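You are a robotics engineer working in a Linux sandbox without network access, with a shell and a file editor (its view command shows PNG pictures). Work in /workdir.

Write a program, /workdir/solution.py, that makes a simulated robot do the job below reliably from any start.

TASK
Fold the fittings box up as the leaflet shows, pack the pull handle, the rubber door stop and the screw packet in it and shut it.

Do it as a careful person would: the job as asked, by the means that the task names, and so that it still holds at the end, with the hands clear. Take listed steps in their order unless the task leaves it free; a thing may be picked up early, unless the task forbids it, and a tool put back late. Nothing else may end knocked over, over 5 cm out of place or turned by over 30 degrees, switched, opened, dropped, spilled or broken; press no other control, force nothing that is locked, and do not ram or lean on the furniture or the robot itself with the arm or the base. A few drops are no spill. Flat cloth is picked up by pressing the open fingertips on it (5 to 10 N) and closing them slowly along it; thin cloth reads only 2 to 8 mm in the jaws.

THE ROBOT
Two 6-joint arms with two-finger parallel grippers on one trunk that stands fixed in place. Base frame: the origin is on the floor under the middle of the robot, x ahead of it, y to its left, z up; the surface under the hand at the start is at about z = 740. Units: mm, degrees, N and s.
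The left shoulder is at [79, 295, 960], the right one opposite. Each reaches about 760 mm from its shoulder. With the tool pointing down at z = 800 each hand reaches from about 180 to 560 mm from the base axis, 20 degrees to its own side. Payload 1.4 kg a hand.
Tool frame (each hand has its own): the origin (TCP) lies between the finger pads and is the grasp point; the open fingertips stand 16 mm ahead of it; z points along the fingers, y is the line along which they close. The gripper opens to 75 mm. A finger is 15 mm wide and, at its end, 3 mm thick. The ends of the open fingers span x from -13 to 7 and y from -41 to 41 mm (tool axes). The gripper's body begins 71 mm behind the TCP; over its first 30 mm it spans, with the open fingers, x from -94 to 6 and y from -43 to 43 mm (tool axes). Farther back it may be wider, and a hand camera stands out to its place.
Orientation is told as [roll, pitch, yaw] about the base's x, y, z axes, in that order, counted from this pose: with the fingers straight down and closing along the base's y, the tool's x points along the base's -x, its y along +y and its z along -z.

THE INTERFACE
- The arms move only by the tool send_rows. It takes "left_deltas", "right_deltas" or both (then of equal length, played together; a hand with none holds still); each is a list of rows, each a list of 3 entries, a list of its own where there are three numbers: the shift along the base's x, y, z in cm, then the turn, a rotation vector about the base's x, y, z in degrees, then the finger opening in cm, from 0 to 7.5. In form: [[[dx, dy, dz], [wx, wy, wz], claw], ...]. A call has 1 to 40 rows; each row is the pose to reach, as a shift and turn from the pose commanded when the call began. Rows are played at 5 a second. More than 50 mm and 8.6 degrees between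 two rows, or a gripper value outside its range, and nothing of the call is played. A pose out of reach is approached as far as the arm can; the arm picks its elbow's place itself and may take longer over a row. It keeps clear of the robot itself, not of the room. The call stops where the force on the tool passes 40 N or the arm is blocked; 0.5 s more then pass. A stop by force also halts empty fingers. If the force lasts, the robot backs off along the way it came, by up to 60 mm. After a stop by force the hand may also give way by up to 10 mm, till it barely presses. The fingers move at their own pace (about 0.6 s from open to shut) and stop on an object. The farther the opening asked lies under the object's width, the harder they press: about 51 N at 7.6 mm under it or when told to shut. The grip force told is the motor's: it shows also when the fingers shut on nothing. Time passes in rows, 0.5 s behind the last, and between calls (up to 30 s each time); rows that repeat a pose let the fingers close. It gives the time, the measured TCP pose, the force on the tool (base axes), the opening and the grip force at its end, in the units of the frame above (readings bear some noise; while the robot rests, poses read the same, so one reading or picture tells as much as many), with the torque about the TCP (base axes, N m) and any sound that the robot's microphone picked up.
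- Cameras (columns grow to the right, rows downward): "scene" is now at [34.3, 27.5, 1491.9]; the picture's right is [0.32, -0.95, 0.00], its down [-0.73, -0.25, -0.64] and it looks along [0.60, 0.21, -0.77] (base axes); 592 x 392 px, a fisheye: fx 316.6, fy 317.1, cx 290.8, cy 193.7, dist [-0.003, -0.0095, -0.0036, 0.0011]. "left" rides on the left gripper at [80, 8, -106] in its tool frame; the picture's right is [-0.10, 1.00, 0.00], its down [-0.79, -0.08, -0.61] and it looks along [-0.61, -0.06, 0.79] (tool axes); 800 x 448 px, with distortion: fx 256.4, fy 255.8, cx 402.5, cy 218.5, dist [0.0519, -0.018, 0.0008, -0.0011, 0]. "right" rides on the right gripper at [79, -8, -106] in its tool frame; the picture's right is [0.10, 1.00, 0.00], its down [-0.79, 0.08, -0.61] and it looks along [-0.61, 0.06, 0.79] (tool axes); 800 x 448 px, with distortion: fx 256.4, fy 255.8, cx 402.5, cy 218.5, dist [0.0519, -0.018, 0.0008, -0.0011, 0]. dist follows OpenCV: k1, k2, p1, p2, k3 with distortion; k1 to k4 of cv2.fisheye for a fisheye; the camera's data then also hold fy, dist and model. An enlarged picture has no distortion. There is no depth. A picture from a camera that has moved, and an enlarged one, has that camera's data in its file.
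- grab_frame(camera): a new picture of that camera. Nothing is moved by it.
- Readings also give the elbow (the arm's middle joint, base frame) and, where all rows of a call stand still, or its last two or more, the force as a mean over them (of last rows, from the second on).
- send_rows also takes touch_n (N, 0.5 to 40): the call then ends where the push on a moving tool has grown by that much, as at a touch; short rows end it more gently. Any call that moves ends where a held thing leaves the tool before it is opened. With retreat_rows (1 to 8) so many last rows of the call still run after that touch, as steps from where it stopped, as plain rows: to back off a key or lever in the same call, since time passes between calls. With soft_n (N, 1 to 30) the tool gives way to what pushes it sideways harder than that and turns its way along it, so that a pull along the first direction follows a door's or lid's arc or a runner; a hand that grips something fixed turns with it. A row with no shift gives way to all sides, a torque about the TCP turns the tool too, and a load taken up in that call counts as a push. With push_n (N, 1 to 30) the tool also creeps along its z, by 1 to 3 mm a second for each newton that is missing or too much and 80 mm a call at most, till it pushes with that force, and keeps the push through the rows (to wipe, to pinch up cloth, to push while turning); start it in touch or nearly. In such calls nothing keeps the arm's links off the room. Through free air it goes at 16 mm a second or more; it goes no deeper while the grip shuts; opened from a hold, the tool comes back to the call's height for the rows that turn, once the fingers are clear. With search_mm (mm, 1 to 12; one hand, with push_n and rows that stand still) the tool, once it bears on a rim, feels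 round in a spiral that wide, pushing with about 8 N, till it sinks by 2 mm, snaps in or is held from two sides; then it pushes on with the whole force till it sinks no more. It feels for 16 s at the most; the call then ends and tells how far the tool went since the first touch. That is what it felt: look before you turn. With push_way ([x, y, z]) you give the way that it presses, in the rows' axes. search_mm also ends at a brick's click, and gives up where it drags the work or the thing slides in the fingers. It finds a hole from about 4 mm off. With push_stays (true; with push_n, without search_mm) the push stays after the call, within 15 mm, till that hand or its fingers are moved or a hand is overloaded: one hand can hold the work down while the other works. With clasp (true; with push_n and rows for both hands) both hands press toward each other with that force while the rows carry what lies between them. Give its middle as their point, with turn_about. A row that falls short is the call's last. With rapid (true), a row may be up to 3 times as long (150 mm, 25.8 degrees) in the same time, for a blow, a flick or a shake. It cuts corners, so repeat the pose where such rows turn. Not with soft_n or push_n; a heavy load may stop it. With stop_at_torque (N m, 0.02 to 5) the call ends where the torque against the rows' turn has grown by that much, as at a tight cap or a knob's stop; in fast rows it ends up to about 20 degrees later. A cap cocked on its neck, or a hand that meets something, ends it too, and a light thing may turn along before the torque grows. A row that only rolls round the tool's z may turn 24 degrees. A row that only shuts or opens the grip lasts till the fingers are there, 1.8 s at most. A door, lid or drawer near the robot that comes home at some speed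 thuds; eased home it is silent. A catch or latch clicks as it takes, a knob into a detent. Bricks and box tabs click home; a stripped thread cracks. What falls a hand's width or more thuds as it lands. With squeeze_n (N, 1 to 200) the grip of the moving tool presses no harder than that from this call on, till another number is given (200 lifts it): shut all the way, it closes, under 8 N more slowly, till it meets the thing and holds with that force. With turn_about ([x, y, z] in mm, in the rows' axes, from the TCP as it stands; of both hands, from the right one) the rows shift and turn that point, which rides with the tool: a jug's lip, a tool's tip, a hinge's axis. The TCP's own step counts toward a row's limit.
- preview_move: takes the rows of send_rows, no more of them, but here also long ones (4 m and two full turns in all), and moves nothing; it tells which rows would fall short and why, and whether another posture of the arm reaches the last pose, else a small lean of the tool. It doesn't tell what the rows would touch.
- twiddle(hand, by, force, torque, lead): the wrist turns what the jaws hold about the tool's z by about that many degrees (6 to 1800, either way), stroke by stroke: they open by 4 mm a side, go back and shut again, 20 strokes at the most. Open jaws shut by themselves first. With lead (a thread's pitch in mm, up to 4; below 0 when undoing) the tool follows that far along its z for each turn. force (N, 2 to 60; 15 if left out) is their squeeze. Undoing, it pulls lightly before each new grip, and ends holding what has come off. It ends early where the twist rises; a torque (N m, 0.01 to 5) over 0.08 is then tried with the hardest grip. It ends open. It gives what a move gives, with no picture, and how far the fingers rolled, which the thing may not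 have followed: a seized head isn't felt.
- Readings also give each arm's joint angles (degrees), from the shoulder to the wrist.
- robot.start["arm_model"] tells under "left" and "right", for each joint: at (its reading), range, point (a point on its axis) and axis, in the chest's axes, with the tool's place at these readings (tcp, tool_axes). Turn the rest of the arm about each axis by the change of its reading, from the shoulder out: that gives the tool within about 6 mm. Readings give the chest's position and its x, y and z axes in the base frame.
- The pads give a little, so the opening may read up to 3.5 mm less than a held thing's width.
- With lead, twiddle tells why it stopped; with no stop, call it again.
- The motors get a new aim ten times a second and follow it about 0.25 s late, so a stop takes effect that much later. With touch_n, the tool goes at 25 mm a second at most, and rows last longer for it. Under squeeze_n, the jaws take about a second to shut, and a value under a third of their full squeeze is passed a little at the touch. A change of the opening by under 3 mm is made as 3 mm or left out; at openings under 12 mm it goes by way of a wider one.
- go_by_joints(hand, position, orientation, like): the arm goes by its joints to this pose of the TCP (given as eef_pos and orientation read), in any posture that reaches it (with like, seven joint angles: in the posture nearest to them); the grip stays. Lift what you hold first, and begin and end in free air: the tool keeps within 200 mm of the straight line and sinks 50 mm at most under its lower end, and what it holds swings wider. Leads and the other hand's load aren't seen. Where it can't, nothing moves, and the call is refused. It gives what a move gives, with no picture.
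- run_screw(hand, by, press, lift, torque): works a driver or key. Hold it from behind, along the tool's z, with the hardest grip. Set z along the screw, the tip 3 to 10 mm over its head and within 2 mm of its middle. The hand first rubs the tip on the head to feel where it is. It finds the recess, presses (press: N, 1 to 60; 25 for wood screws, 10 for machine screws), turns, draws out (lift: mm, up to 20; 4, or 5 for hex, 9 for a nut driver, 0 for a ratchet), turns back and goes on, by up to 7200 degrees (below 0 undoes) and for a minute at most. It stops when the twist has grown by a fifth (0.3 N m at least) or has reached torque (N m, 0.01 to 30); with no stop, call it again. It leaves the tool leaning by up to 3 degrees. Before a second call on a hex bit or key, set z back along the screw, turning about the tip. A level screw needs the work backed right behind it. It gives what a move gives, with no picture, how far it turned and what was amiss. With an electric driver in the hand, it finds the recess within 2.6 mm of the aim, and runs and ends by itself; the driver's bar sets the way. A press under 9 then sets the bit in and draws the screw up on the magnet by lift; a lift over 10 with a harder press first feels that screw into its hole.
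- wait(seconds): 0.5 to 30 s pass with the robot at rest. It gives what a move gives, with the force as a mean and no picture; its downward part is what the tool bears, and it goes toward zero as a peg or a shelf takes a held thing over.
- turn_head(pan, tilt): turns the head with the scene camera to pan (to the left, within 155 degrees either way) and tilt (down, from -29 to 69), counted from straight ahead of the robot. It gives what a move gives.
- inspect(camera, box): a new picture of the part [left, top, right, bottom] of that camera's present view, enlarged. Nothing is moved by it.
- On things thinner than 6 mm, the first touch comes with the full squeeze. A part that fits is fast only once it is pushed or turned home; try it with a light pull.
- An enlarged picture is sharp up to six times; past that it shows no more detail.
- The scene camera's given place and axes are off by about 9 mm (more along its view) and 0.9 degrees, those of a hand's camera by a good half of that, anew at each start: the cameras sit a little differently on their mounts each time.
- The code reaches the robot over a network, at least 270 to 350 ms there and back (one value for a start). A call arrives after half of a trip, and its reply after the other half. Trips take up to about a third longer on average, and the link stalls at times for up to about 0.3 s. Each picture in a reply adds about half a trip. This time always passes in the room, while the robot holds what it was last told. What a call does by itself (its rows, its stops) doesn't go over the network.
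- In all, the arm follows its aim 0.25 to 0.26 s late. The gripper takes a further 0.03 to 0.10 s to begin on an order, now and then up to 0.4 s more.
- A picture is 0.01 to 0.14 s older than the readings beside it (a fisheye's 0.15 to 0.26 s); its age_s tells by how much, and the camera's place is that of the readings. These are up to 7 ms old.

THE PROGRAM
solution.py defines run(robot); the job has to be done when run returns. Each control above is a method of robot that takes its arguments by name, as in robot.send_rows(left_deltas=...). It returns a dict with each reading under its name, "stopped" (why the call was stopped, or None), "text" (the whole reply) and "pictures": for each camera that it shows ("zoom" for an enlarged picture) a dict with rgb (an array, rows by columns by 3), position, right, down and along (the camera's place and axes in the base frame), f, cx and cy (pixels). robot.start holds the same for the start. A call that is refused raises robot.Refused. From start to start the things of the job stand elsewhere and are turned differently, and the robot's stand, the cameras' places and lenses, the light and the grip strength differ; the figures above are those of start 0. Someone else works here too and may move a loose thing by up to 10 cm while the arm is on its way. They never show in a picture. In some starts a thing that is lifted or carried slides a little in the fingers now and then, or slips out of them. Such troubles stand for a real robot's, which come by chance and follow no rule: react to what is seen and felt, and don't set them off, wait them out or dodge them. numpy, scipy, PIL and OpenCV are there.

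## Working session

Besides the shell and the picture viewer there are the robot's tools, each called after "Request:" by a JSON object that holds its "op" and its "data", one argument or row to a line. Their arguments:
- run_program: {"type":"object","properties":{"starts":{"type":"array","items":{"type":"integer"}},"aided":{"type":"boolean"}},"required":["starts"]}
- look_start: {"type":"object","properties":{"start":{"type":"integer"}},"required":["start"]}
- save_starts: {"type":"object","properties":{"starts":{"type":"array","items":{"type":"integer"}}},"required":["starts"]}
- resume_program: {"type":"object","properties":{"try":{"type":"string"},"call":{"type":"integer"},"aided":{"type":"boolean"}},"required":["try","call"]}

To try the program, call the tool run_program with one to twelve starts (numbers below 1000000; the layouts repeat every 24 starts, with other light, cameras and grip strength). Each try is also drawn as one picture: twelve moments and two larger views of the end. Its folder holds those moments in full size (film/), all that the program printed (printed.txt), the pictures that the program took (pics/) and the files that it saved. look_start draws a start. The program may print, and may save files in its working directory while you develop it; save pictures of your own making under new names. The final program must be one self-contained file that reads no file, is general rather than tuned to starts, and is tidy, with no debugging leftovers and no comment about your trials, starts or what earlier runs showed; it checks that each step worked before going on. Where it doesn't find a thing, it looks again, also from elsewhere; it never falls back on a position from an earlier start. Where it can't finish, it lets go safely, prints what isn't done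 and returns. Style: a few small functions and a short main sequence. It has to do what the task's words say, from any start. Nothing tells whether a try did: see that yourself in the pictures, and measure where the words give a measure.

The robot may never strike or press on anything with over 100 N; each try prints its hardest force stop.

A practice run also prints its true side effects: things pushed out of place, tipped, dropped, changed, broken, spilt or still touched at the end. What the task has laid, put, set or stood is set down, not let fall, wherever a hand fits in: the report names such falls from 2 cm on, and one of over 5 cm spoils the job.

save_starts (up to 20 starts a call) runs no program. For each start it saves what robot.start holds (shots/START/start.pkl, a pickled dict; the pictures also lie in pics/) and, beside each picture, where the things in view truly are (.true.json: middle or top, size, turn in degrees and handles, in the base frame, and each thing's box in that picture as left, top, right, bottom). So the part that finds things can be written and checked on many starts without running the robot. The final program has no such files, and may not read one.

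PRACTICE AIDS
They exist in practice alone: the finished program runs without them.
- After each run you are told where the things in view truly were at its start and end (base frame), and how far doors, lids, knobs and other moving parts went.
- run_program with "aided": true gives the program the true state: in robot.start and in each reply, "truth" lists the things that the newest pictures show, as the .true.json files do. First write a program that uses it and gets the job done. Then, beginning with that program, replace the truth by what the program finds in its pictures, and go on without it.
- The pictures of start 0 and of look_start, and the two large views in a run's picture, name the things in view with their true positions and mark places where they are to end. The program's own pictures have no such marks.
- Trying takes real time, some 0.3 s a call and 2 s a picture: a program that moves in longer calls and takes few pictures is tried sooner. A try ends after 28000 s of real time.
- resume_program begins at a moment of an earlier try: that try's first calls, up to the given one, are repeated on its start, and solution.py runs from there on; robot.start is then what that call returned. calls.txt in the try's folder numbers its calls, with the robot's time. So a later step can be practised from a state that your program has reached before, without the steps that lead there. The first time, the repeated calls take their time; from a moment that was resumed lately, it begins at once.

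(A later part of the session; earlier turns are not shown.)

```bash
cd /workdir && cat src/a_model.py src/b_sight.py
```

```text
"""Folds the fittings box, packs the pull handle, the door stop and the screw packet in it and shuts it.

The flat blank, whose shape is known, serves to calibrate the arms and cameras. Then one hand pins the card while the
other folds it, and the head's camera checks each fold. Units: mm, degrees, N."""
import re
from collections import namedtuple
from itertools import product

import cv2
import numpy as np
from scipy.ndimage import map_coordinates
from scipy.spatial import KDTree
from scipy.spatial.distance import cdist
from scipy.spatial.transform import Rotation

TABLE = 740.0
X, Y, Z = np.eye(3)


class Failed(Exception):
    """A step could not be done."""


def turn(vector):
    """Rotation matrix of a rotation vector in degrees."""
    return cv2.Rodrigues(np.radians(np.asarray(vector, float)))[0]


def turn_of(matrix):
    return Rotation.from_matrix(matrix).as_rotvec(degrees=True)


def unit(vectors):
    return vectors / (np.linalg.norm(vectors, axis=-1, keepdims=True) + 1e-9)


# ---------------------------------------------------------------- the arms

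SIDE = {"left": 1, "right": -1}
DOWN = np.diag([-1.0, 1.0, -1.0])
TIP = np.array([3.0, 0.0, 16.0])
LINKS = np.array([[21, 0, 0], [0, 0, 264], [-60, 0, 245], [0.9, 0, 73.6], [0, 0, 0], [44, 0, 166.6]])
AXES = np.array([Z, Y, Y, Y, X, Z])
MASS = np.array([0, 1.47, 0.98, 0.47, 0.2, 0.8])
STIFFNESS = np.array([80, 80, 80, 10, 10, 10.0])
FRICTION = np.array([0.45, 0.48, 0.45, 1.17, 1.1, 1.0])


def shoulder(hand):
    return np.array([60, 300 * SIDE[hand], 960.0])


def chain(hand, q):
    """The joints' places (the TCP last), their axes, and the tool's axes."""
    frame, points, axes = np.eye(3), [shoulder(hand)], []
    for angle, axis, link in zip(q, AXES, LINKS):
        frame = frame @ turn(axis * angle)
        axes.append(frame @ axis)
        points.append(points[-1] + frame @ link)
    return np.array(points), np.array(axes), frame


def tool_pose(hand, q):
    points, _, frame = chain(hand, q)
    return points[-1], frame


def joint_angles(hand, tcp, frame):
    wrist = tcp - frame @ LINKS[5] - shoulder(hand)
    swing = np.degrees(np.arctan2(wrist[1], wrist[0]))
    back = turn(-swing * Z)
    pitch, yaw, roll = Rotation.from_matrix(back @ frame).as_euler("YXZ", degrees=True)
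    pitch %= 360
    x, _, z = back @ wrist - LINKS[0] - turn(pitch * Y) @ LINKS[3]
    upper, fore, span = LINKS[1, 2], np.linalg.norm(LINKS[2]), np.hypot(x, z)
    bend = np.arccos(np.clip((span**2 - upper**2 - fore**2) / (2 * upper * fore), -1, 0.994))
    lift = np.degrees(np.arctan2(x, z) - np.arctan2(fore * np.sin(bend), upper + fore * np.cos(bend)))
    elbow = np.degrees(bend + np.arctan2(-LINKS[2, 0], LINKS[2, 2]))
    return np.array([swing, lift, elbow, pitch - lift - elbow, yaw, roll])


def levers(hand, q, point):
    """Metres that a point on the tool goes per radian of each joint."""
    points, axes, _ = chain(hand, q)
    return np.cross(axes, point - points[:-1]) / 1000


def weight_torques(hand, q):
    points, axes, _ = chain(hand, q)
    middles = (points[:-1] + points[1:]) / 2
    moments = [MASS[i:] @ (middles[i:] - points[i]) for i in range(6)]
    return (np.cross(moments, -0.00981 * Z) * axes).sum(1)


def bulk(hand, q):
    """Middles and radii of balls that cover the gripper, its camera and the wrist."""
    points, axes, frame = chain(hand, q)
    on_tool = points[-1] + [[-80, -48, -80], [-80, 48, -80], [-80, 0, -75], [80, 0, -115], [0, 0, -45]] @ frame.T
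    return np.r_[on_tool, [points[4] - 65 * axes[4], points[4], points[3]]], np.array([27, 27, 27, 25, 60, 35, 55, 65])


def read_joints(reply, hand):
    frame = Rotation.from_euler("xyz", reply[hand + "_orientation"], degrees=True).as_matrix() @ DOWN
    return joint_angles(hand, np.array(reply[hand + "_eef_pos"]), frame)


# ---------------------------------------------------------------- the blank
# Box axes: u across the blank, away from the robot; v along it, toward the lid; z up from the table.

CARD = 3.0


def whole(*half):
    return list(half) + [(-u, v) for u, v in half[::-1]]


# name: (parent, a point on its crease, the way from the crease into the panel, outline)
PANELS = {
    "base": (None, None, None, whole((101.5, -76.5), (101.5, 76.5))),
    "front": ("base", (0, -76.5), -Y, whole((103, -125.7), (103, -76.5))),
    "top": ("front", (0, -125.7), -Y, whole((99, -132.6), (99, -125.7))),
    "inner": ("top", (0, -132.6), -Y,
              whole((38, -178), (39, -181), (71, -181), (72, -178), (96.5, -178), (99, -132.6))),
    "back": ("base", (0, 76.5), Y, whole((103, 76.5), (103, 125.6))),
    "lid": ("back", (0, 125.6), Y, whole((97.5, 125.6), (97.5, 268.5))),
    "flap": ("lid", (0, 268.5), Y, whole((92, 268.5), (81, 310))),
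}
for _name, _s in (("far", 1), ("near", -1)):
    for _part, _parent, (_u, _v), _way, _outline in (
        (" side", "base", (101.5, 0), _s * X, [(101.5, -73.3), (150.5, -73.3), (150.5, 73.3), (101.5, 73.3)]),
        (" front ear", _name + " side", (126, -73.3), -Y,
         [(104, -73.3), (104, -131), (138, -131), (147.5, -113), (147.5, -73.3)]),
        (" back ear", _name + " side", (126, 73.3), Y,
         [(104, 73.3), (149, 73.3), (149, 111), (139, 131), (104, 131)]),
        (" wing", "lid", (96.9, 212), _s * X,
         [(96.9, 133), (105, 134), (117, 143), (129, 159), (138, 178), (138, 247.5), (96.9, 262.5)]),
    ):
        PANELS[_name + _part] = (_parent, (_s * _u, _v), _way, [(_s * u, v) for u, v in _outline[::_s]])
CREASES = list(PANELS)[1:]


def fold(angles):
    """For each panel, the turn and shift that take it from the flat blank to the folded box."""
    placed = {"base": (np.eye(3), np.zeros(3))}
    for name in CREASES:
        parent, crease, way, _ = PANELS[name]
        frame, shift = placed[parent]
        pivot = np.array([*crease, CARD / 2])
        bent = frame @ turn(np.cross(way, Z) * angles.get(name, 0))
        placed[name] = (bent, shift + (frame - bent) @ pivot)
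    return placed


def on_panels(placed, flat, numbers):
    frames, shifts = (np.array(a)[numbers] for a in zip(*placed.values()))
    return np.einsum("nij,nj->ni", frames, flat) + shifts


def hangs_on(name, names):
    return name is not None and (name in names or hangs_on(PANELS[name][0], names))


def rim_points(spacing=6):
    """Points along the panels' outlines: the panel's number, the point, the way out, and if it is off the crease."""
    rim = []
    for number, (_, _, way, outline) in enumerate(PANELS.values()):
        corners = np.c_[outline, np.full(len(outline), CARD / 2)]
        for a, b in zip(corners, np.roll(corners, -1, 0)):
            count, out = int(np.linalg.norm(b - a) / spacing), unit(np.cross(b - a, Z))
            rim += [(number, a + (b - a) * (k + 0.5) / count, out, way is None or out @ way > -0.99) for k in range(count)]
    return [np.array(column) for column in zip(*rim)]


RIM_PANEL, RIM_POINT, RIM_OUT, RIM_FREE = rim_points()


def rim_of(names):
    return np.array([hangs_on(name, names) for name in PANELS])[RIM_PANEL]


def within(outline, points):
    a = np.array(outline, float)[:, None] - points[:, :2]
    b = np.roll(a, -1, 0)
    crossed = (a[..., 1] > 0) != (b[..., 1] > 0)
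    ahead = (a[..., 0] * b[..., 1] > a[..., 1] * b[..., 0]) == (b[..., 1] > 0)
    return (crossed & ahead).sum(0) % 2 == 1


def panel_seen(placed, eye, points, before=-np.inf):
    """The number of the panel that the eye sees toward each point, at least so far before it, or -1."""
    nearest, seen = 1 - before / np.linalg.norm(points - eye, axis=1), np.full(len(points), -1)
    for number, (name, (frame, shift)) in enumerate(placed.items()):
        start, rays = (eye - shift) @ frame, (points - eye) @ frame
        depth = (CARD / 2 - start[2]) / (rays[:, 2] + 1e-9)
        hit = (depth > 0) & (depth < nearest) & within(PANELS[name][3], start + rays * depth[:, None])
        nearest[hit], seen[hit] = depth[hit], number
    return seen


# ---------------------------------------------------------------- the things

def block(length, width, *heights):
    return np.array(list(product((-length / 2, length / 2), (-width / 2, width / 2), heights)))


def rings(*sizes):
    return np.array([turn(angle * Z) @ (radius, 0, height) for radius, height in sizes for angle in range(0, 360, 30)])


HANDLE, STOP, PACKET = "pull handle", "rubber door stop", "screw packet"
PLACES_IN_BOX = {HANDLE: (0, 40), STOP: (-53, -15), PACKET: (24, -15)}
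ANY_WAY = dict.fromkeys(range(0, 180, 15), 38)
# odds: what a match counts; grips: the width in the jaws for each heading of the hand; parts: solids that show
# more (1) or less (-1) of the thing's colour than what is round them; score and place: how well and where it was seen
Thing = namedtuple("Thing", "name odds size grips parts score place", defaults=(0, None))
WAYS_TO_LIE = [
    Thing(HANDLE, 1, (112, 16, 21), {0: 16}, [(block(112, 16, 21), 1)]),
    *(Thing(HANDLE, 1.15, (112, 21, 16), {0: 12},
            [(block(112, 6, 13, 16), 1)] + [(block(16, 21, 16) + (end, side, 0), 1) for end in (48, -48)])
      for side in (8, -8)),
    Thing(STOP, 1, (38, 38, 20), ANY_WAY, [(rings((19, 0), (19, 13), (13, 20)), 1), (rings((5.5, 21)), -1)]),
    Thing(STOP, 0.92, (38, 38, 20), ANY_WAY, [(rings((13, 0), (19, 7), (19, 20)), 1)]),
    Thing(STOP, 0.9, (38, 20, 38), {90: 38}, [(rings((19, -8), (19, 8))[:, (0, 2, 1)] + 19 * Z, 1)]),
    Thing(PACKET, 1, (60, 40, 20), {0: 40, 90: 60}, [(block(60, 40, 0, 20), 1)]),
    Thing(PACKET, 0.9, (60, 20, 40), {0: 20}, [(block(60, 20, 0, 40), 1)]),
    Thing(PACKET, 0.9, (40, 20, 60), {90: 40}, [(block(40, 20, 0, 60), 1)]),
]
DRIVER = Thing("screwdriver", 1, (42, 42, 226), {}, [(block(42, 42, 120, 226), 1)])


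def on_end(thing):
    return thing.size[2] >= thing.size[0]


def laid_at(place, points):
    """Points of a thing in the base frame, when it lies on the table at this x, y and heading."""
    return points @ turn(place[2] * Z).T + (*place[:2], TABLE)


def girth(thing, margin=0):
    """Points round a thing, so far outside it."""
    length, width, _ = thing.size
    return laid_at(thing.place, np.concatenate([rings((width / 2 + margin, 10)) + end * (length - width) * X
                                                for end in (-0.5, 0, 0.5)]))


# ---------------------------------------------------------------- seeing

SURE = 1e-4


def project(camera, points):
    """Pixels of points given in the base frame."""
    ray = (np.atleast_2d(points) - camera["position"]) @ np.array([camera[k] for k in ("right", "down", "along")]).T
    x, y = (ray[:, :2] / np.maximum(ray[:, 2:], 0.3 * np.linalg.norm(ray, axis=1, keepdims=True))).T
    r2, k = x * x + y * y + 1e-12, camera.get("dist")
    if camera.get("model") == "fisheye":
        t = np.arctan(np.sqrt(r2))
        scale = t * np.polyval([*k[::-1], 1], t * t) / np.sqrt(r2)
        x, y = x * scale, y * scale
    elif k is not None:
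        r2 = np.minimum(r2, 3.5)
        scale = 1 + k[0] * r2 + k[1] * r2**2 + k[4] * r2**3
        x, y = (x * scale + 2 * k[2] * x * y + k[3] * (r2 + 2 * x * x),
                y * scale + 2 * k[3] * x * y + k[2] * (r2 + 2 * y * y))
    return np.c_[camera["cx"] + camera["f"] * x, camera["cy"] + camera.get("fy", camera["f"]) * y]


def shift_for(camera, point, pixels, freedom):
    """The least shift of a point, free by so much along each axis, that moves its picture by these pixels."""
    shift, goal = np.zeros(3), project(camera, point) + pixels
    for _ in range(3):
        here = project(camera, point + shift)
        slopes = project(camera, point + shift + np.eye(3)) - here
        shift += np.diag(freedom) @ slopes @ np.linalg.solve(slopes.T * freedom @ slopes, (goal - here)[0])
    return shift


def sample(image, pixels):
    return map_coordinates(image, [pixels[..., 1], pixels[..., 0]], order=1, mode="nearest")


def tones(rgb):
    """How brown each pixel is, and how much it looks like an edge and like the fluting in a cut edge."""
    smooth = cv2.GaussianBlur(rgb.astype(np.float32), (0, 0), 0.7)
    brown, light = smooth[..., 0] - smooth[..., 2], np.log(smooth.mean(2) + 10)
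    slope = np.array([np.gradient(light / 0.04), np.gradient(brown / 6)])[:, ::-1]
    fluting = np.sqrt(abs(cv2.cornerMinEigenVal(light, 3))) / 0.03
    return {"brown": brown, "slope": slope, "fluting": cv2.GaussianBlur(np.tanh(fluting), (0, 0), 1)}


def in_picture(shot, pixels):
    return (pixels > 4).all(1) & (pixels < np.array(shot["rgb"].shape[1::-1]) - 5).all(1)


def likeness(name, rgb):
    """High where the colour is that of the thing: bright grey, black, yellow or blue."""
    red, green, blue = np.log(np.moveaxis(rgb, -1, 0).astype(np.float32) + 10)
    return {HANDLE: 1.5 * np.maximum(4, blue - 2 * np.maximum(0, abs(red - blue) - 0.2)),
            STOP: -0.6 * np.maximum(red, blue),
            PACKET: 0.7 * np.tanh(np.maximum(0, green - blue - 2 * abs(red - green)) / 0.3),
            DRIVER.name: 0.7 * np.tanh(np.maximum(0, blue - red - 0.4) / 0.4)}[name]


def rises(image):
    """For each of 24 directions, how clearly the image rises that way at each pixel, from 0 to 1."""
    down, right = np.gradient(cv2.GaussianBlur(image, (0, 0), 1.3))
    steep = np.hypot(down, right)
    ways = np.radians(np.arange(0, 360, 15, dtype=np.float32))[:, None, None]
    return np.maximum(0, np.cos(ways - np.arctan2(down, right)))**4 * steep / np.hypot(steep, 0.04)


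def outline_match(camera, edges, thing, place, reach, power=1):
    """How well the picture's edges match a thing's outline, for each shift by up to reach pixels.

    With a power under 1, short sides and missing sides weigh more."""
    size, matches, weights = (2 * reach + 1,) * 2, [], []
    for corners, sign in thing.parts:
        hull = cv2.convexHull(np.float32(project(camera, laid_at(place, corners))))[:, 0]
        for start, side in zip(hull, np.roll(hull, -1, 0) - hull):
            way = round(np.degrees(np.arctan2(sign * side[0], -sign * side[1])) / 15) % 24
            steps = max(1, int(np.hypot(*side)**0.5))
            spots = [(start + side * (k + 0.5) / steps).tolist() for k in range(steps)]
            matches.append(abs(sum(cv2.getRectSubPix(edges[way], size, spot) for spot in spots))**power)
            weights.append(steps**power)
    return thing.odds * (sum(matches) / sum(weights))**(1 / power)


def distance_from(mask):
    return cv2.distanceTransform((~mask).astype(np.uint8), cv2.DIST_L2, 5)


def bare_table(rgb, seed):
    """The smooth, evenly coloured part of a plan that hangs together with the seed."""
    tone = cv2.GaussianBlur(np.log(rgb + 20), (0, 0), 0.7)
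    rough = np.linalg.norm(np.gradient(tone, axis=(0, 1)), axis=0).max(2)
    colour = tone - tone.mean(2, keepdims=True)
    plain = rough < 0.02 + 2.5 * np.nanmedian(rough[seed])
    plain &= np.ptp(colour - np.nanmedian(colour[seed], 0), axis=2) < 0.2
    labels = cv2.connectedComponents(cv2.morphologyEx(plain.astype(np.uint8), cv2.MORPH_OPEN, np.ones((5, 5))))[1]
    seeded = labels[seed & (labels > 0)]
    return np.isin(labels, np.nonzero(np.bincount(seeded) > 0.15 * len(seeded)))


def dark_tip(brown, near):
    """The upper end of a finger that stands against card near this pixel."""
    x, y = (near - 45).astype(int)
    patch = cv2.resize(brown[y:y + 90, x:x + 90], None, fx=5, fy=5, interpolation=cv2.INTER_CUBIC)
    labels = cv2.connectedComponents((patch < 0.55 * np.percentile(patch, 80)).astype(np.uint8))[1]
    rows, columns = np.nonzero(labels == 1 + np.bincount(labels[-1], minlength=2)[1:].argmax())
    if not len(rows) or rows.min() < 5 or np.ptp(columns[rows < rows.min() + 30]) > 90:
        raise Failed("a hand's camera does not see its fingertips against the card")
    return np.array([columns[rows < rows.min() + 8].mean(), rows.min()]) / 5 - 0.4 + [x, y]


class Belief:
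    """A Kalman filter over the box's place and folds and the errors of the arms and cameras."""

    def __init__(self, place, mirror, brink=0):
        doubts = {"place": [15, 15, 3], "folds": [SURE] * len(CREASES),
                  "scene mount": [7, 7, 12, 0.8, 0.8, 0.8], "scene shake": [0.3] * 3 + [0.03] * 3}
        for hand in SIDE:
            doubts.update({hand + " mount": [4, 4, 8, 0.4, 0.4, 0.4], hand + " shake": [1.2] * 3 + [0.2] * 3,
                           hand + " offset": [1, 1.5, 1, 2, 2, 2], hand + " sag": [0.1] * 6,
                           hand + " play": [0.15] * 6})
        ends = np.cumsum([len(d) for d in doubts.values()])
        self.part = {name: np.arange(end - len(d), end) for (name, d), end in zip(doubts.items(), ends)}
        self.prior = np.concatenate(list(doubts.values()))
        self.x, self.spread, self.mirror = np.zeros(ends[-1]), np.diag(self.prior**2), mirror
        self.x[self.part["place"]], self.brink = place, brink

    def get(self, name):
        return self.x[self.part[name]]

    def frame(self):
        """The box's origin and axes in the base frame; left-handed when the lid lies to the right."""
        x, y, yaw = self.get("place")
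        return np.array([x, y, TABLE]), turn(yaw * Z) * [1, self.mirror, 1]

    def angles(self):
        return dict(zip(CREASES, self.get("folds")))

    def reset(self, index, value, doubt):
        self.x[index] = value
        self.spread[index, :] = self.spread[:, index] = 0
        self.spread[index, index] = np.square(doubt)

    def set_folds(self, angles):
        for name, angle in angles.items():
            self.x[self.part["folds"][CREASES.index(name)]] = angle

    def fix_robot(self):
        """From here on pictures tell only of the box."""
        for name, index in self.part.items():
            if name.split()[-1] not in ("place", "shake"):
                self.reset(index, self.x[index], SURE)

    def joint_error(self, hand, q, ways):
        load = weight_torques(hand, q)
        slack = np.where(abs(load) > 0.1, np.sign(load), -ways)
        return self.get(hand + " offset") + self.get(hand + " sag") * load + self.get(hand + " play") * slack

    def camera(self, shot):
        """The shot with its camera where it truly was."""
        name, position, frame = shot["name"], shot["position"], np.eye(3)
        mount, shake = self.get(name + " mount"), self.get(name + " shake")
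        position = position + mount[:3] @ shot["axes"]
        if name in SIDE:
            q, ways = shot["joints"][name]
            told, told_frame = tool_pose(name, q)
            tcp, true_frame = tool_pose(name, q + self.joint_error(name, q, ways))
            frame = turn(shake[3:]) @ true_frame @ told_frame.T
            position = tcp + shake[:3] + frame @ (position - told)
            shot = {**shot, "tcp": tcp + shake[:3], "tool": frame @ told_frame}
        frame = frame @ turn(mount[3:] @ shot["axes"])
        return {**shot, "position": position, **{k: frame @ shot[k] for k in ("right", "down", "along")}}

    def rim(self, flat, panels=RIM_PANEL):
        """Points of the flat blank, folded, in box axes."""
        return on_panels(fold(self.angles()), flat, panels)

    def to_base(self, points):
        origin, axes = self.frame()
        return origin + np.asarray(points) @ axes.T

    def to_box(self, points):
        origin, axes = self.frame()
        return (points - origin) @ axes

    def pixels(self, shot, points):
        return project(self.camera(shot), self.to_base(points))

    def hidden(self, shot, points):
        """Which points lie behind an arm."""
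        balls = []
        for hand, (q, ways) in shot["joints"].items():
            joints, _, frame = chain(hand, q + self.joint_error(hand, q, ways))
            parts = [(-t * 0.3, s * (shot["gaps"][hand] / 2 + t * 0.1), 14 - t, 7 + t * 0.35)
                     for t in range(0, 81, 10) for s in (1, -1)]
            if hand != shot["name"]:
                parts += [(-44, 0, -100, 65), (40, 0, -120, 30), (85, 0, -110, 40)]
                balls += [(a + (b - a) * t, 55) for a, b in zip(joints[:4], joints[1:5]) for t in np.linspace(0, 1, 6)]
            balls += [(joints[-1] + frame @ part[:3], part[3]) for part in parts]
        eye = self.camera(shot)["position"]
        middles, radii = (np.array(a) for a in zip(*balls))
        rays, middles = self.to_base(points) - eye, middles - eye
        along = unit(rays) @ middles.T
        nearest = np.clip(along, 0, np.linalg.norm(rays, axis=1, keepdims=True))
        return (nearest * (nearest - 2 * along) + (middles**2).sum(1) < radii**2).any(1)

    def plan(self, shot, middle, half, step, height):
        """The picture laid on a level plane (NaN where unseen; rows run along x), and each cell's place."""
        offsets = np.arange(-half, half + step / 2, step)
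        places = np.dstack(np.broadcast_arrays(middle[0] + offsets[:, None], middle[1] + offsets, TABLE + height))
        points = self.to_box(places.reshape(-1, 3))
        pixels = self.pixels(shot, points)
        rgb = np.stack([sample(shot["rgb"][..., k].astype(np.float32), pixels) for k in range(3)], -1)
        rgb[~in_picture(shot, pixels) | self.hidden(shot, points)] = np.nan
        return rgb.reshape(places.shape), places

    def brown_plan(self, shot, step):
        """1 where the plan is as brown as card and -1 where it is as grey as the table; and each cell's place."""
        rgb, places = self.plan(shot, (420, 0), 560, step, 0)
        brown = rgb[..., 0] - rgb[..., 2]
        return np.nan_to_num(np.clip((brown - np.nanpercentile(brown, 25)) / 30 - 1, -1, 1)), places

    def search_brink(self, shot):
        """The x where the table comes into view; short of it lies the robot's base, or floor that looks like card."""
        brown, places = self.brown_plan(shot, 4)
        rows = places[np.percentile(brown[:, 30:-30], 30, axis=1) > -0.4, 0, 0]
        return rows[rows < 340].max(initial=185)

    def search_box(self, shot, yaws, step=4):
        """How well and at which place the box's outline, as it is folded, best fits the brown of a picture."""
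        eye, placed, matches = self.camera(shot)["position"], fold(self.angles()), []
        brown, places = self.brown_plan(shot, step)
        for yaw in yaws:
            shape = np.zeros((181, 181), np.float32)
            for name, (frame, shift) in placed.items():
                corners = (np.insert(PANELS[name][3], 2, 0, 1) @ frame.T + shift) * [1, self.mirror, 1] @ turn(yaw * Z).T
                corners += (self.frame()[0] + corners - eye) * corners[:, 2:] / (eye[2] - TABLE - corners[:, 2:])
                cv2.fillPoly(shape, [np.int32(corners[:, 1::-1] / step + 90.5)], 1)
            kernel = 1.05 * shape - cv2.GaussianBlur(shape, (0, 0), 5)
            score = cv2.filter2D(brown, -1, kernel / abs(kernel).sum(), borderType=cv2.BORDER_CONSTANT)
            matches.append((score.max(), [*places.reshape(-1, 3)[score.argmax(), :2], yaw]))
        return max(matches)

    def search_things(self, shot, spots, things):
        """Near each spot, the best match of each of these things."""
        camera, matches = self.camera(shot), []
        edges = {name: rises(likeness(name, shot["rgb"])) for name in {thing.name for thing in things}}
        for spot, thing in product(spots[in_picture(shot, project(camera, spots))], things):
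            reach, best = int(55 * abs(project(camera, spot + np.array([X, Y])) - project(camera, spot)).max()), []
            power = 0.5 if thing.name == HANDLE else 1
            for yaw in range(0, 180, 180 if thing.size[0] == thing.size[1] else 400 // thing.size[0]):
                match = outline_match(camera, edges[thing.name], thing, (*spot[:2], yaw), reach, power)
                _, score, _, peak = cv2.minMaxLoc(match)
                best.append((score, peak, yaw))
            score, peak, yaw = max(best)
            x, y, _ = spot + shift_for(camera, spot, np.subtract(peak, reach), (1, 1, 0))
            matches.append(thing._replace(score=score, place=np.array([x, y, yaw])))
        return matches

    def check_thing(self, shot, thing):
        """The thing as a picture from close by shows it, near where it was seen before."""
        camera, edges, reach = self.camera(shot), rises(likeness(thing.name, shot["rgb"])), 45
        for _ in range(2):
            _, score, _, peak = cv2.minMaxLoc(outline_match(camera, edges, thing, thing.place, reach))
            shift = shift_for(camera, laid_at(thing.place, 0.7 * thing.size[2] * Z), np.subtract(peak, reach), (1, 1, 0))
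            thing, reach = thing._replace(score=score, place=thing.place + shift), 10
        return thing

    def evidence(self, shot, angles):
        """How far the picture shows edges where the panels would have theirs at these folds."""
        camera, placed = self.camera(shot), fold({**self.angles(), **angles})
        eye, use = self.to_box(camera["position"]), rim_of(angles) & RIM_FREE
        points, ahead, outer = (on_panels(placed, RIM_POINT[use] + step, RIM_PANEL[use])
                                for step in (0, np.cross(RIM_OUT[use], Z), RIM_OUT[use]))
        spot = project(camera, self.to_base(points))
        along = project(camera, self.to_base(ahead)) - spot
        seen = in_picture(shot, spot) & ~self.hidden(shot, points) & (panel_seen(placed, eye, points, 8) < 0)
        across = unit(along[:, ::-1] * [1, -1])
        near = spot + np.multiply.outer((-1, 0, 1), across)
        edge = np.hypot(*[sample(right, near) * across[:, 0] + sample(down, near) * across[:, 1]
                          for right, down in shot["slope"]])
        fluted = (((outer - points) * unit(eye - points)).sum(1) > 0.4) & (abs(RIM_OUT[use, 0]) > 0.7)
        worth = np.tanh(edge.max(0)) - 0.5 + 3 * fluted * (sample(shot["fluting"], spot) - 0.4)
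        return worth @ (seen * np.linalg.norm(along, axis=1))

    def edges(self, shot, reach):
        """Finds the box's outline within reach pixels; gives a function for the misfit."""
        placed, eye = fold(self.angles()), self.to_box(self.camera(shot)["position"])
        middle, along, outer, upper = (self.pixels(shot, self.rim(RIM_POINT + step))
                                       for step in (0, np.cross(RIM_OUT, Z), RIM_OUT, Z))
        normal = unit((along - middle)[:, ::-1] * [1, -1])
        normal *= np.sign(((outer - middle) * normal).sum(1, keepdims=True))
        flat = RIM_POINT + np.sign(((upper - middle) * normal).sum(1, keepdims=True)) * Z * CARD / 2
        spot = self.pixels(shot, self.rim(flat))
        use = in_picture(shot, spot) & ~rim_of(shot.get("unsure", ()))
        use &= self.to_base(self.rim(flat))[:, 0] > self.brink + 15
        use &= (panel_seen(placed, eye, self.rim(flat + 5 * RIM_OUT)) < 0) & ~self.hidden(shot, self.rim(flat))
        use &= panel_seen(placed, eye, self.rim(flat + 0.5 * RIM_OUT)) < 0
        steps = np.arange(-reach - 1, reach + 1.01, 0.25)
        profile = sample(shot["brown"], spot[:, None] + steps[:, None] * normal[:, None])
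        drop = profile[:, :-8] - profile[:, 8:]
        shot["sought"] = use.sum()
        use &= drop.max(1) > 8
        found = (spot + normal * steps[4:-4][drop.argmax(1)][:, None])[use]
        return lambda: ((self.pixels(shot, self.rim(flat[use], RIM_PANEL[use])) - found) * normal[use]).sum(1)

    def fingertips(self, shot):
        """Where the open fingertips should show in their own hand's picture."""
        camera, half = self.camera(shot), shot["gaps"][shot["name"]] / 2 + 1
        return project(camera, camera["tcp"] + [[7, -half, 13], [7, half, 13]] @ camera["tool"].T)

    def learn_mount(self, shots):
        """Places a hand's camera by its fingertips, which are brown in none of its pictures of the card."""
        brown = np.max([shot["brown"] for shot in shots], 0)
        found = np.array([dark_tip(brown, near) for near in self.fingertips(shots[0])])
        start, firmness = self.x.copy(), np.linalg.inv(self.spread)
        for _ in range(3):
            term = self.slopes(shots[0], lambda: 2 * (self.fingertips(shots[0]) - found).ravel())
            self.solve(start, firmness, [term], 1000)

    def update(self, shots, reaches):
        """Fits the belief to pictures taken at one moment; gives the share of the outline that was found."""
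        for shot in shots:
            index = self.part[shot["name"] + " shake"]
            self.reset(index, 0, self.prior[index])
        start, firmness = self.x.copy(), np.linalg.inv(self.spread)
        for reach in reaches:
            left = self.solve(start, firmness, [self.slopes(s, self.edges(s, reach)) for s in shots], reach / 5)
        return (abs(left) < 2.5).sum() / max(20, sum(shot["sought"] for shot in shots))

    def solve(self, start, firmness, terms, scale):
        misfit, slopes = (np.concatenate(a) for a in zip(*terms))
        step = np.zeros(len(start))
        for easing in (4, 2, 1, 1, 1):
            weighted = slopes.T / (1 + ((misfit + slopes @ step) / (scale * easing))**2)
            self.spread = np.linalg.inv(firmness + weighted @ slopes)
            step = self.spread @ (firmness @ (start - self.x) - weighted @ misfit)
        self.x += step
        return misfit + slopes @ step

    def slopes(self, shot, misfit):
        here = misfit()
        slopes = np.zeros((len(here), len(self.x)))
        for name, index in self.part.items():
            if len(here) and name.split()[0] in ("place", shot["name"]) and self.spread[index[0], index[0]] > 2 * SURE**2:
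                for i in index:
                    self.x[i] += 0.01
                    slopes[:, i] = (misfit() - here) / 0.01
                    self.x[i] -= 0.01
        return here, slopes
```

```bash
cd /workdir && cat src/c_rig.py src/d_look.py
```

```text
# ---------------------------------------------------------------- moving

AT, HEAD, LEAN, GAP, PAD, FORCE = slice(0, 3), 3, slice(4, 6), 6, 7, slice(8, 11)
WORK_X = 393
NOWHERE = 1e4 * Y


def key(at=None, head=None, lean=None, gap=None, pad=None, force=(0, 0, 0)):
    """A waypoint in box axes; what is left out stays as it is.

    at: the place of the fingertips' middle, or of the point that lies pad mm from it along the tool's y;
    head: the heading of the hand's camera side; lean: degrees that the fingers point toward u and v;
    force: what the fingertip is to press with."""
    values = np.full(11, np.nan)
    for index, value in ((AT, at), (HEAD, head), (LEAN, lean), (GAP, gap), (PAD, pad), (FORCE, force)):
        if value is not None:
            values[index] = value
    return values


def attitude(head, lean):
    return turn([lean[1], -lean[0], 0]) @ turn((head - 180) * Z) @ DOWN


def head_and_lean(frame):
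    lean = unit(frame[:2, 2]) * np.degrees(np.arccos(np.clip(-frame[2, 2], -1, 1)))
    side = turn([-lean[1], lean[0], 0]) @ frame[:, 0]
    return np.degrees(np.arctan2(side[1], side[0])) % 360, lean


def pace(ways, speed):
    """Rows along waypoints (waypoint, hand, value) that start, round corners and end gently."""
    legs = (np.diff(ways, axis=0) * [1, 1, 1, 3.5, 5, 5, 0.3, 1, 2, 2, 2])
    marks = np.r_[0, np.cumsum(np.linalg.norm(legs, axis=2).max(1) + 0.01)]
    bends = np.linalg.norm(np.diff(unit(legs.reshape(len(legs), -1)), axis=0), axis=1)
    allowed = np.r_[4, 6 / (bends + 0.01), 1]
    gone = [0]
    while gone[-1] < marks[-1] or len(gone) % 10 != 1:
        limit = np.sqrt(allowed**2 + np.where(marks > gone[-1], 14, 28) * abs(marks - gone[-1])).min()
        gone.append(gone[-1] + min(speed, limit) / 10)
    rows = np.apply_along_axis(lambda values: np.interp(gone[10::10], marks, values), 0, ways)
    rows[..., GAP] = ways[np.minimum(np.searchsorted(marks, gone[10::10]), len(ways) - 1), :, GAP]
    return rows


def allowed(hand, q):
    """The nearest angles that keep within the joints' ranges and ahead of the trunk."""
    tcp, frame = tool_pose(hand, q)
    short = max(228 - tcp[0], 172 - tcp[0] - 85 * frame[0, 0])
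    if short > 0 and tcp[2] < TABLE + 90:
        lever = levers(hand, q, tcp + frame @ TIP) @ X
        q = q + np.degrees(lever / STIFFNESS * short / 1000 / (lever**2 @ (1 / STIFFNESS)))
    return np.clip(q, [-150, -90, 17, -86, -86, -116], [150, 110, 170, 86, 86, 116])


class Rig:
    """The robot, moved in box axes with its friction, softness and reading errors made up for."""

    def __init__(self, robot):
        self.robot, self.reply, self.belief = robot, robot.start, Belief((0, 0, 0), 1)
        self.overview, self.driver, self.adrift, self.laid = None, NOWHERE, set(), set()
        self.work_x, self.free_to, self.clicked = WORK_X, np.inf, False
        self.command = {hand: read_joints(self.reply, hand) for hand in SIDE}
        self.aim = dict(self.command)
        self.ways = {hand: np.zeros(6) for hand in SIDE}
        self.last = {hand: key(gap=self.reply[hand + "_finger_gap"], pad=0) for hand in SIDE}

    def as_key(self, hand, q, gap, pad):
        origin, axes = self.belief.frame()
        tcp, frame = tool_pose(hand, q + self.belief.joint_error(hand, q, self.ways[hand]))
        frame = axes.T @ frame * [1, self.belief.mirror, 1]
        at = (tcp - origin) @ axes + frame @ (TIP + pad * Y)
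        return key(at, *head_and_lean(frame), gap, pad, self.last[hand][FORCE])

    def base_key(self, point, frame, gap=None):
        """A waypoint that is given in the base frame."""
        frame = self.belief.frame()[1].T @ frame * [1, self.belief.mirror, 1]
        return key(self.belief.to_box(point), *head_and_lean(frame), gap, 0)

    def hands(self):
        """The hand on the side of the front wall, and the one on the side of the lid."""
        return ("right", "left")[::self.belief.mirror]

    def angle(self, name):
        return self.belief.angles()[name]

    def pinning(self):
        return [hand for hand in SIDE if self.last[hand][FORCE].any()]

    def gap(self, hand):
        return self.reply[hand + "_finger_gap"]

    def where(self, hand, pad=None):
        """Where the fingertip has got to."""
        pad = self.last[hand][PAD] if pad is None else pad
        return self.as_key(hand, read_joints(self.reply, hand), self.gap(hand), pad)[AT]

    def berth(self, hand, q, margin):
        """The shift that keeps an arm so far from the screwdriver."""
        (middles, radii), (_, width, height) = bulk(hand, q), DRIVER.size
        away = middles - laid_at(self.driver, np.minimum(middles[:, 2:] - TABLE, height - width / 4) * Z)
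        lack = np.maximum(0, radii + width / 2 + margin - np.linalg.norm(away, axis=1))
        return unit(lack @ unit(away)) * lack.max()

    def motor_aim(self, hand, row):
        """The motor angles of a row, and how much more they need to press with its force."""
        origin, axes = self.belief.frame()
        frame, point = axes @ attitude(row[HEAD], row[LEAN]), origin + axes @ row[AT]
        tcp, frame = point - frame @ (TIP + row[PAD] * Y), frame * [1, self.belief.mirror, 1]
        q = joint_angles(hand, tcp + self.berth(hand, joint_angles(hand, tcp, frame), 22), frame)
        lever = levers(hand, q, point)
        press = lever @ axes @ row[FORCE] / STIFFNESS
        press /= max(1, np.linalg.norm(press @ lever) / 0.128)
        return q - self.belief.joint_error(hand, q, self.ways[hand]), np.degrees(press)

    def move(self, ways, speed=40, hold=0, **options):
        """Takes each hand of ways through its waypoints, all in step."""
        count, tracks = max(map(len, ways.values())), []
        for hand, keys in ways.items():
            pad = self.last[hand][PAD] if np.isnan(keys[0][PAD]) else keys[0][PAD]
            track = [self.as_key(hand, self.aim[hand], self.last[hand][GAP], pad)]
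            for waypoint in keys + keys[-1:] * (count - len(keys)):
                track.append(np.where(np.isnan(waypoint), track[-1], waypoint))
            tracks.append(track)
            self.aim[hand] = read_joints(self.reply, hand)
        rows = []
        for row in pace(np.swapaxes(tracks, 0, 1), speed):
            rows.append({})
            for hand, values in zip(ways, row):
                q, press = self.motor_aim(hand, values)
                self.ways[hand] = np.clip(self.ways[hand] + (q - self.aim[hand]) / 0.1, -1, 1)
                self.aim[hand], self.last[hand] = q, values
                load = weight_torques(hand, q)
                drag = (FRICTION + 0.14 * abs(load)) * self.ways[hand] - 0.033 * load
                rows[-1][hand] = np.r_[allowed(hand, q + press + drag), values[GAP]]
        self.play(rows + rows[-1:] * hold, options)
        for hand in self.adrift & set(ways) - set(self.pinning()):
            if self.last[hand][AT][2] > 44:
                self.settle(hand)

    def delta(self, hand, start, row):
        (p0, frame0), (p1, frame1) = tool_pose(hand, start), tool_pose(hand, row)
        return [list((p1 - p0) / 10), list(turn_of(frame1 @ frame0.T)), float(np.clip(row[6] / 10, 0, 7.5))]

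    def play(self, rows, options):
        fine = [{hand: np.r_[self.command[hand], row[6]] for hand, row in rows[0].items()}]
        for row in rows:
            before = fine[-1]
            steps = [self.delta(hand, before[hand], row[hand]) for hand in row]
            count = 1 + int(max(max(np.linalg.norm(s[0]) / 4.7, np.linalg.norm(s[1]) / 8.2) for s in steps))
            fine += [{hand: before[hand] + (row[hand] - before[hand]) * (k + 1) / count for hand in row}
                     for k in range(count)]
        batch = fine[1:41]
        deltas = {hand + "_deltas": [self.delta(hand, self.command[hand], row[hand]) for row in batch] for hand in batch[0]}
        self.reply = self.robot.send_rows(**deltas, **options)
        self.clicked |= "click" in self.reply["text"]
        cut = re.search(r"(stopped in|out of reach.*?) row (\d+)(.*)", self.reply["text"])
        played = int(cut[2]) if cut else len(batch)
        self.command.update({hand: row[:6] for hand, row in fine[played].items()})
        rest = self.after_cut(cut[3], fine[played], fine[played + 1:]) if cut else fine[played + 1:]
        if rest:
            self.play(rest, {})

    def after_cut(self, why, moved, rest):
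        """Takes in that a call ended early; gives the rows to go on with, in which a pinning hand presses again."""
        self.adrift.update(SIDE)
        if not re.search(r"held thing left|short by [0-2]\.\d mm", why):
            rest = []
            for hand in moved:
                self.aim[hand], self.last[hand][FORCE] = read_joints(self.reply, hand), 0
                self.command[hand] = self.aim[hand]
        if "now the measured" in why:
            pins = {hand: np.r_[self.command[hand], self.last[hand][GAP]] for hand in self.pinning()}
            self.command = {hand: read_joints(self.reply, hand) for hand in SIDE}
            rest = [{**pins, **row} for row in rest or [{}] if pins or row]
        return rest

    def settle(self, hand):
        """After a call that was cut short, makes the robot's commanded pose the one that is reckoned with here."""
        tcp, frame = tool_pose(hand, self.command[hand])
        angles = Rotation.from_matrix(frame @ DOWN).as_euler("xyz", degrees=True)
        try:
            self.reply = self.robot.go_by_joints(hand=hand, position=tcp.tolist(), orientation=angles.tolist())
            self.adrift.discard(hand)
        except self.robot.Refused:
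            pass

    def grasp(self, hand, squeeze):
        """Shuts the fingers, and waits till they press."""
        self.move({hand: [key(gap=0)]}, hold=7, squeeze_n=squeeze)
        for _ in range(6):
            if self.reply[hand + "_gripper_force"] < squeeze / 2:
                self.reply = self.robot.wait(seconds=0.5)

    def insist(self, hand, way, most):
        """Pushes harder along way, up to most newtons, till the fingertip gets to its last waypoint."""
        for _ in range(4):
            goal, force = self.last[hand][AT], self.last[hand][FORCE]
            short = (goal - self.where(hand)) @ way
            if short < 3 or force @ way >= most:
                break
            self.move({hand: [key(goal, force=force + way * np.clip(short / 3, 1, 3))]}, 16)

    def shoot(self, name, middle=None, half=None):
        """A picture and what is known of the arms with it; the scene's may be enlarged round a spot on the table."""
        if middle is None:
            shot = self.robot.grab_frame(camera=name)["pictures"][name]
        else:
            corners = [[middle[0] + a, middle[1] + b, TABLE] for a in (-half, 0, half) for b in (-half, 0, half)]
            pixels = np.clip(project(self.overview, corners), 0, self.overview["rgb"].shape[1::-1])
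            box = [int(value) for value in (*pixels.min(0), *pixels.max(0))]
            shot = self.robot.inspect(camera=name, box=box)["pictures"]["zoom"]
        return dict(shot, name=name, axes=np.array([shot[k] for k in ("right", "down", "along")]),
                    joints={hand: (read_joints(self.reply, hand), self.ways[hand]) for hand in SIDE},
                    gaps={hand: self.gap(hand) for hand in SIDE}, **tones(shot["rgb"]))


# ---------------------------------------------------------------- finding the box

UPRIGHT = attitude(180, (0, 0))
# Place, heading and lean of the front hand and of the lid hand, from where their cameras look at the blank.
VIEWS = [(((-20, -130, 90), 265, (0, 5)), ((-20, 250, 90), 95, (0, -5))),
         (((-110, -50, 70), 180, (-10, 25)), ((-110, 190, 70), 180, (-10, -25))),
         (((20, -70, 55), 285, (-15, 0)), ((20, 230, 55), 75, (-15, 0))),
         (((-70, -110, 70), 240, (25, -10)), ((-70, 240, 70), 120, (25, 10))),
         (((-100, -60, 45), 135, (0, 0)), ((-80, 240, 45), 225, (0, 0))),
         (((-30, -200, 120), 250, (0, 15)), ((-30, 330, 120), 110, (0, -15)))]
OPEN = [{"back": back, "lid": lid} for back in range(0, 91, 3) for lid in range(-9, min(back + 12, 82), 3)]


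def withdraw(rig, hand, *further):
    """Eases off and lifts a hand clear of the box."""
    at = rig.where(hand)
    rig.move({hand: [key(at + 3 * Z), key([*at[:2], max(90, at[2] + 10)]), *further]})


def make_way(rig, hand):
    """Takes a hand to its end of the box, out of the head's view of it."""
    withdraw(rig, hand, key((0, -205 if hand == rig.hands()[0] else 335, 115), lean=(0, 0)))


def within_reach(rig, hand, point, frame=UPRIGHT, gap=None):
    """A waypoint in the base frame, with the fingers pointing outward as far as the arm needs to get there."""
    out = unit((point - shoulder(hand)) * (1, 1, 0))
    for lean in range(0, 40, 2):
        leaning = turn(np.cross(out, Z) * lean) @ frame
        q = joint_angles(hand, point - leaning @ TIP, leaning)
        if q[2] > 30 and q[3] < 83:
            break
    return rig.base_key(point, leaning, gap)


def above_shoulder(rig, hand, out=300):
    return within_reach(rig, hand, np.array([310 - out / 5, out * SIDE[hand], TABLE + 250]))


def hands_aside(rig):
    ways = {}
    for hand in SIDE:
        if rig.where(hand)[2] < 80:
            withdraw(rig, hand)
        if np.linalg.norm(rig.where(hand, 0) - above_shoulder(rig, hand, 470)[AT]) > 40:
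            ways[hand] = [above_shoulder(rig, hand), above_shoulder(rig, hand, 470)]
    if ways:
        rig.move(ways)


def box_picture(rig):
    return rig.shoot("scene", rig.belief.to_base((0, 65, 0)), 280)


def fit_box(rig, unsure=()):
    """Places the box by a new picture, which is given back if the box was found in it."""
    belief, shot, fits = rig.belief, dict(box_picture(rig), unsure=unsure), []
    index, before = belief.part["place"], belief.get("place")

    def fit_from(start, reaches):
        belief.reset(index, start, (15, 15, 4))
        fits.append((belief.update([shot], reaches), list(belief.get("place"))))

    fit_from(before, (24, 12, 6, 3))
    fit_from(before, (7, 4, 3))
    if max(fits)[0] < 0.8:
        fit_from(belief.search_box(shot, before[2] + np.arange(-40, 41, 4))[1], (12, 6, 3))
    share, place = max(fits)
    belief.reset(index, place if share > 0.55 else before, (15, 15, 4))
    return shot if share > 0.55 and belief.update([shot], (3,)) else None


def find_box(rig):
    """Finds the flat blank, and on which side its lid lies."""
    hands_aside(rig)
    for pan in (0, 20, -20):
        rig.robot.turn_head(pan=pan, tilt=62)
        rig.overview = rig.shoot("scene")
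        score, place, mirror = max((*Belief((0, 0, 0), m).search_box(rig.overview, range(-90, 90, 5)), m) for m in (1, -1))
        rig.belief = Belief(place, mirror, rig.belief.search_brink(rig.overview))
        if score > 0.3 and fit_box(rig):
            return
    raise Failed("the box was not found")


def find_driver(rig):
    """Finds the screwdriver of the job next to this one, which stands on its block as high as the wrists."""
    spots = np.array(list(product(range(350, 700, 75), range(-675, 700, 75), [TABLE])))
    best = max(rig.belief.search_things(rig.overview, spots, [DRIVER]), key=lambda match: match.score)
    rig.driver = best.place if best.score > 0.25 else NOWHERE


def viewpoint(rig, hand, at, head, lean):
    point = np.clip(rig.belief.to_base(at), (270, -310, 0), (440, 310, np.inf))
    out = (point - shoulder(hand)) * (1, 1, 0)
    point -= unit(out) * max(0, np.linalg.norm(out) - 410)
    return key(rig.belief.to_box(point), head - rig.belief.get("place")[2] * rig.belief.mirror, lean, 75, 0)


def calibrate(rig):
    """Learns the errors of the arms and cameras from pictures of the blank, whose shape is known."""
    find_box(rig)
    find_driver(rig)
    belief, looks = rig.belief, []
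    rig.move({hand: [above_shoulder(rig, hand)] for hand in SIDE})
    for poses in VIEWS:
        rig.move({hand: [viewpoint(rig, hand, *pose)] for hand, pose in zip(rig.hands(), poses)}, hold=1)
        looks.append([rig.shoot(hand) for hand in SIDE])
    hands_aside(rig)
    for shots in zip(*looks):
        belief.learn_mount(shots)
    shares = [belief.update(shots, (40, 24, 12, 6, 3) if k < 2 else (16, 8, 4, 3)) for k, shots in enumerate(looks[::-1])]
    belief.fix_robot()
    before = belief.get("place")
    if min(shares) < 0.5 or not fit_box(rig) or abs(belief.get("place") - before).max() > 2:
        raise Failed("the pictures of the blank do not agree")
    find_driver(rig)


def look(rig, *choices):
    """Finds the box again; takes from each list of folds the one that the picture bears out best."""
    if rig.angle("back") > 8 and not choices:
        choices = [OPEN]
    belief, unsure = rig.belief, [name for folds in choices for name in folds[0]]
    shot, pinned = fit_box(rig, unsure), rig.pinning()
    if not shot:
        hands_aside(rig)
        place = belief.search_box(rig.shoot("scene"), range(-60, 61, 4))[1]
        belief.reset(belief.part["place"], place, 1)
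        shot = fit_box(rig, unsure)
    if not shot:
        raise Failed("the box is not to be seen in the shape it should have")
    for folds in choices:
        belief.set_folds(max(folds, key=lambda angles: belief.evidence(shot, angles)))
    if pinned and (not rig.pinning() or out_of_place(rig) > 2):
        raise Failed("the box did not stay where it was pinned")
    return shot


def work_place(rig):
    """Where the box is folded: both hands reach its base, and one its lid, with room left beside the screwdriver."""
    room = np.sign(rig.driver[1]) * np.interp(abs(rig.driver[1]), (420, 490), (25, 0))
    return np.array([rig.work_x, -85 * rig.belief.mirror - room, 0])


def out_of_place(rig):
    return abs((rig.belief.get("place") - work_place(rig)) / (10, 13, 4)).max()


def slide_box(rig, goal):
    """Sets a fingertip on the base, and one on the lid while that lies flat, and draws the box to a place."""
    belief, lowering, drawing, lifting = rig.belief, {}, {}, {}
    for hand, v in zip(rig.hands(), (-45, 195) if rig.angle("back") < 8 else (-45,)):
        u = np.clip(370 - belief.to_base((0, v, 0))[0], -65, 35)
        ends = [belief.to_base((u, v, CARD)), laid_at(goal, np.array([u, v * belief.mirror, CARD]))]
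        start, end = (within_reach(rig, hand, point, gap=0) for point in ends)
        end[FORCE] = 4 * unit(end[AT] - start[AT]) - 6 * Z
        lowering[hand] = [within_reach(rig, hand, ends[0] + height * Z, gap=0) for height in (110, 20)]
        drawing[hand] = [start, key(force=-6 * Z), key(force=end[FORCE]), end]
        lifting[hand] = [key(force=-6 * Z), within_reach(rig, hand, ends[1] + 90 * Z)]
    for hand in rig.pinning():
        withdraw(rig, hand)
    rig.move({hand: [above_shoulder(rig, hand)] + keys for hand, keys in lowering.items()})
    rig.move(drawing, 10)
    rig.move(lifting)
    hands_aside(rig)
    look(rig)
```

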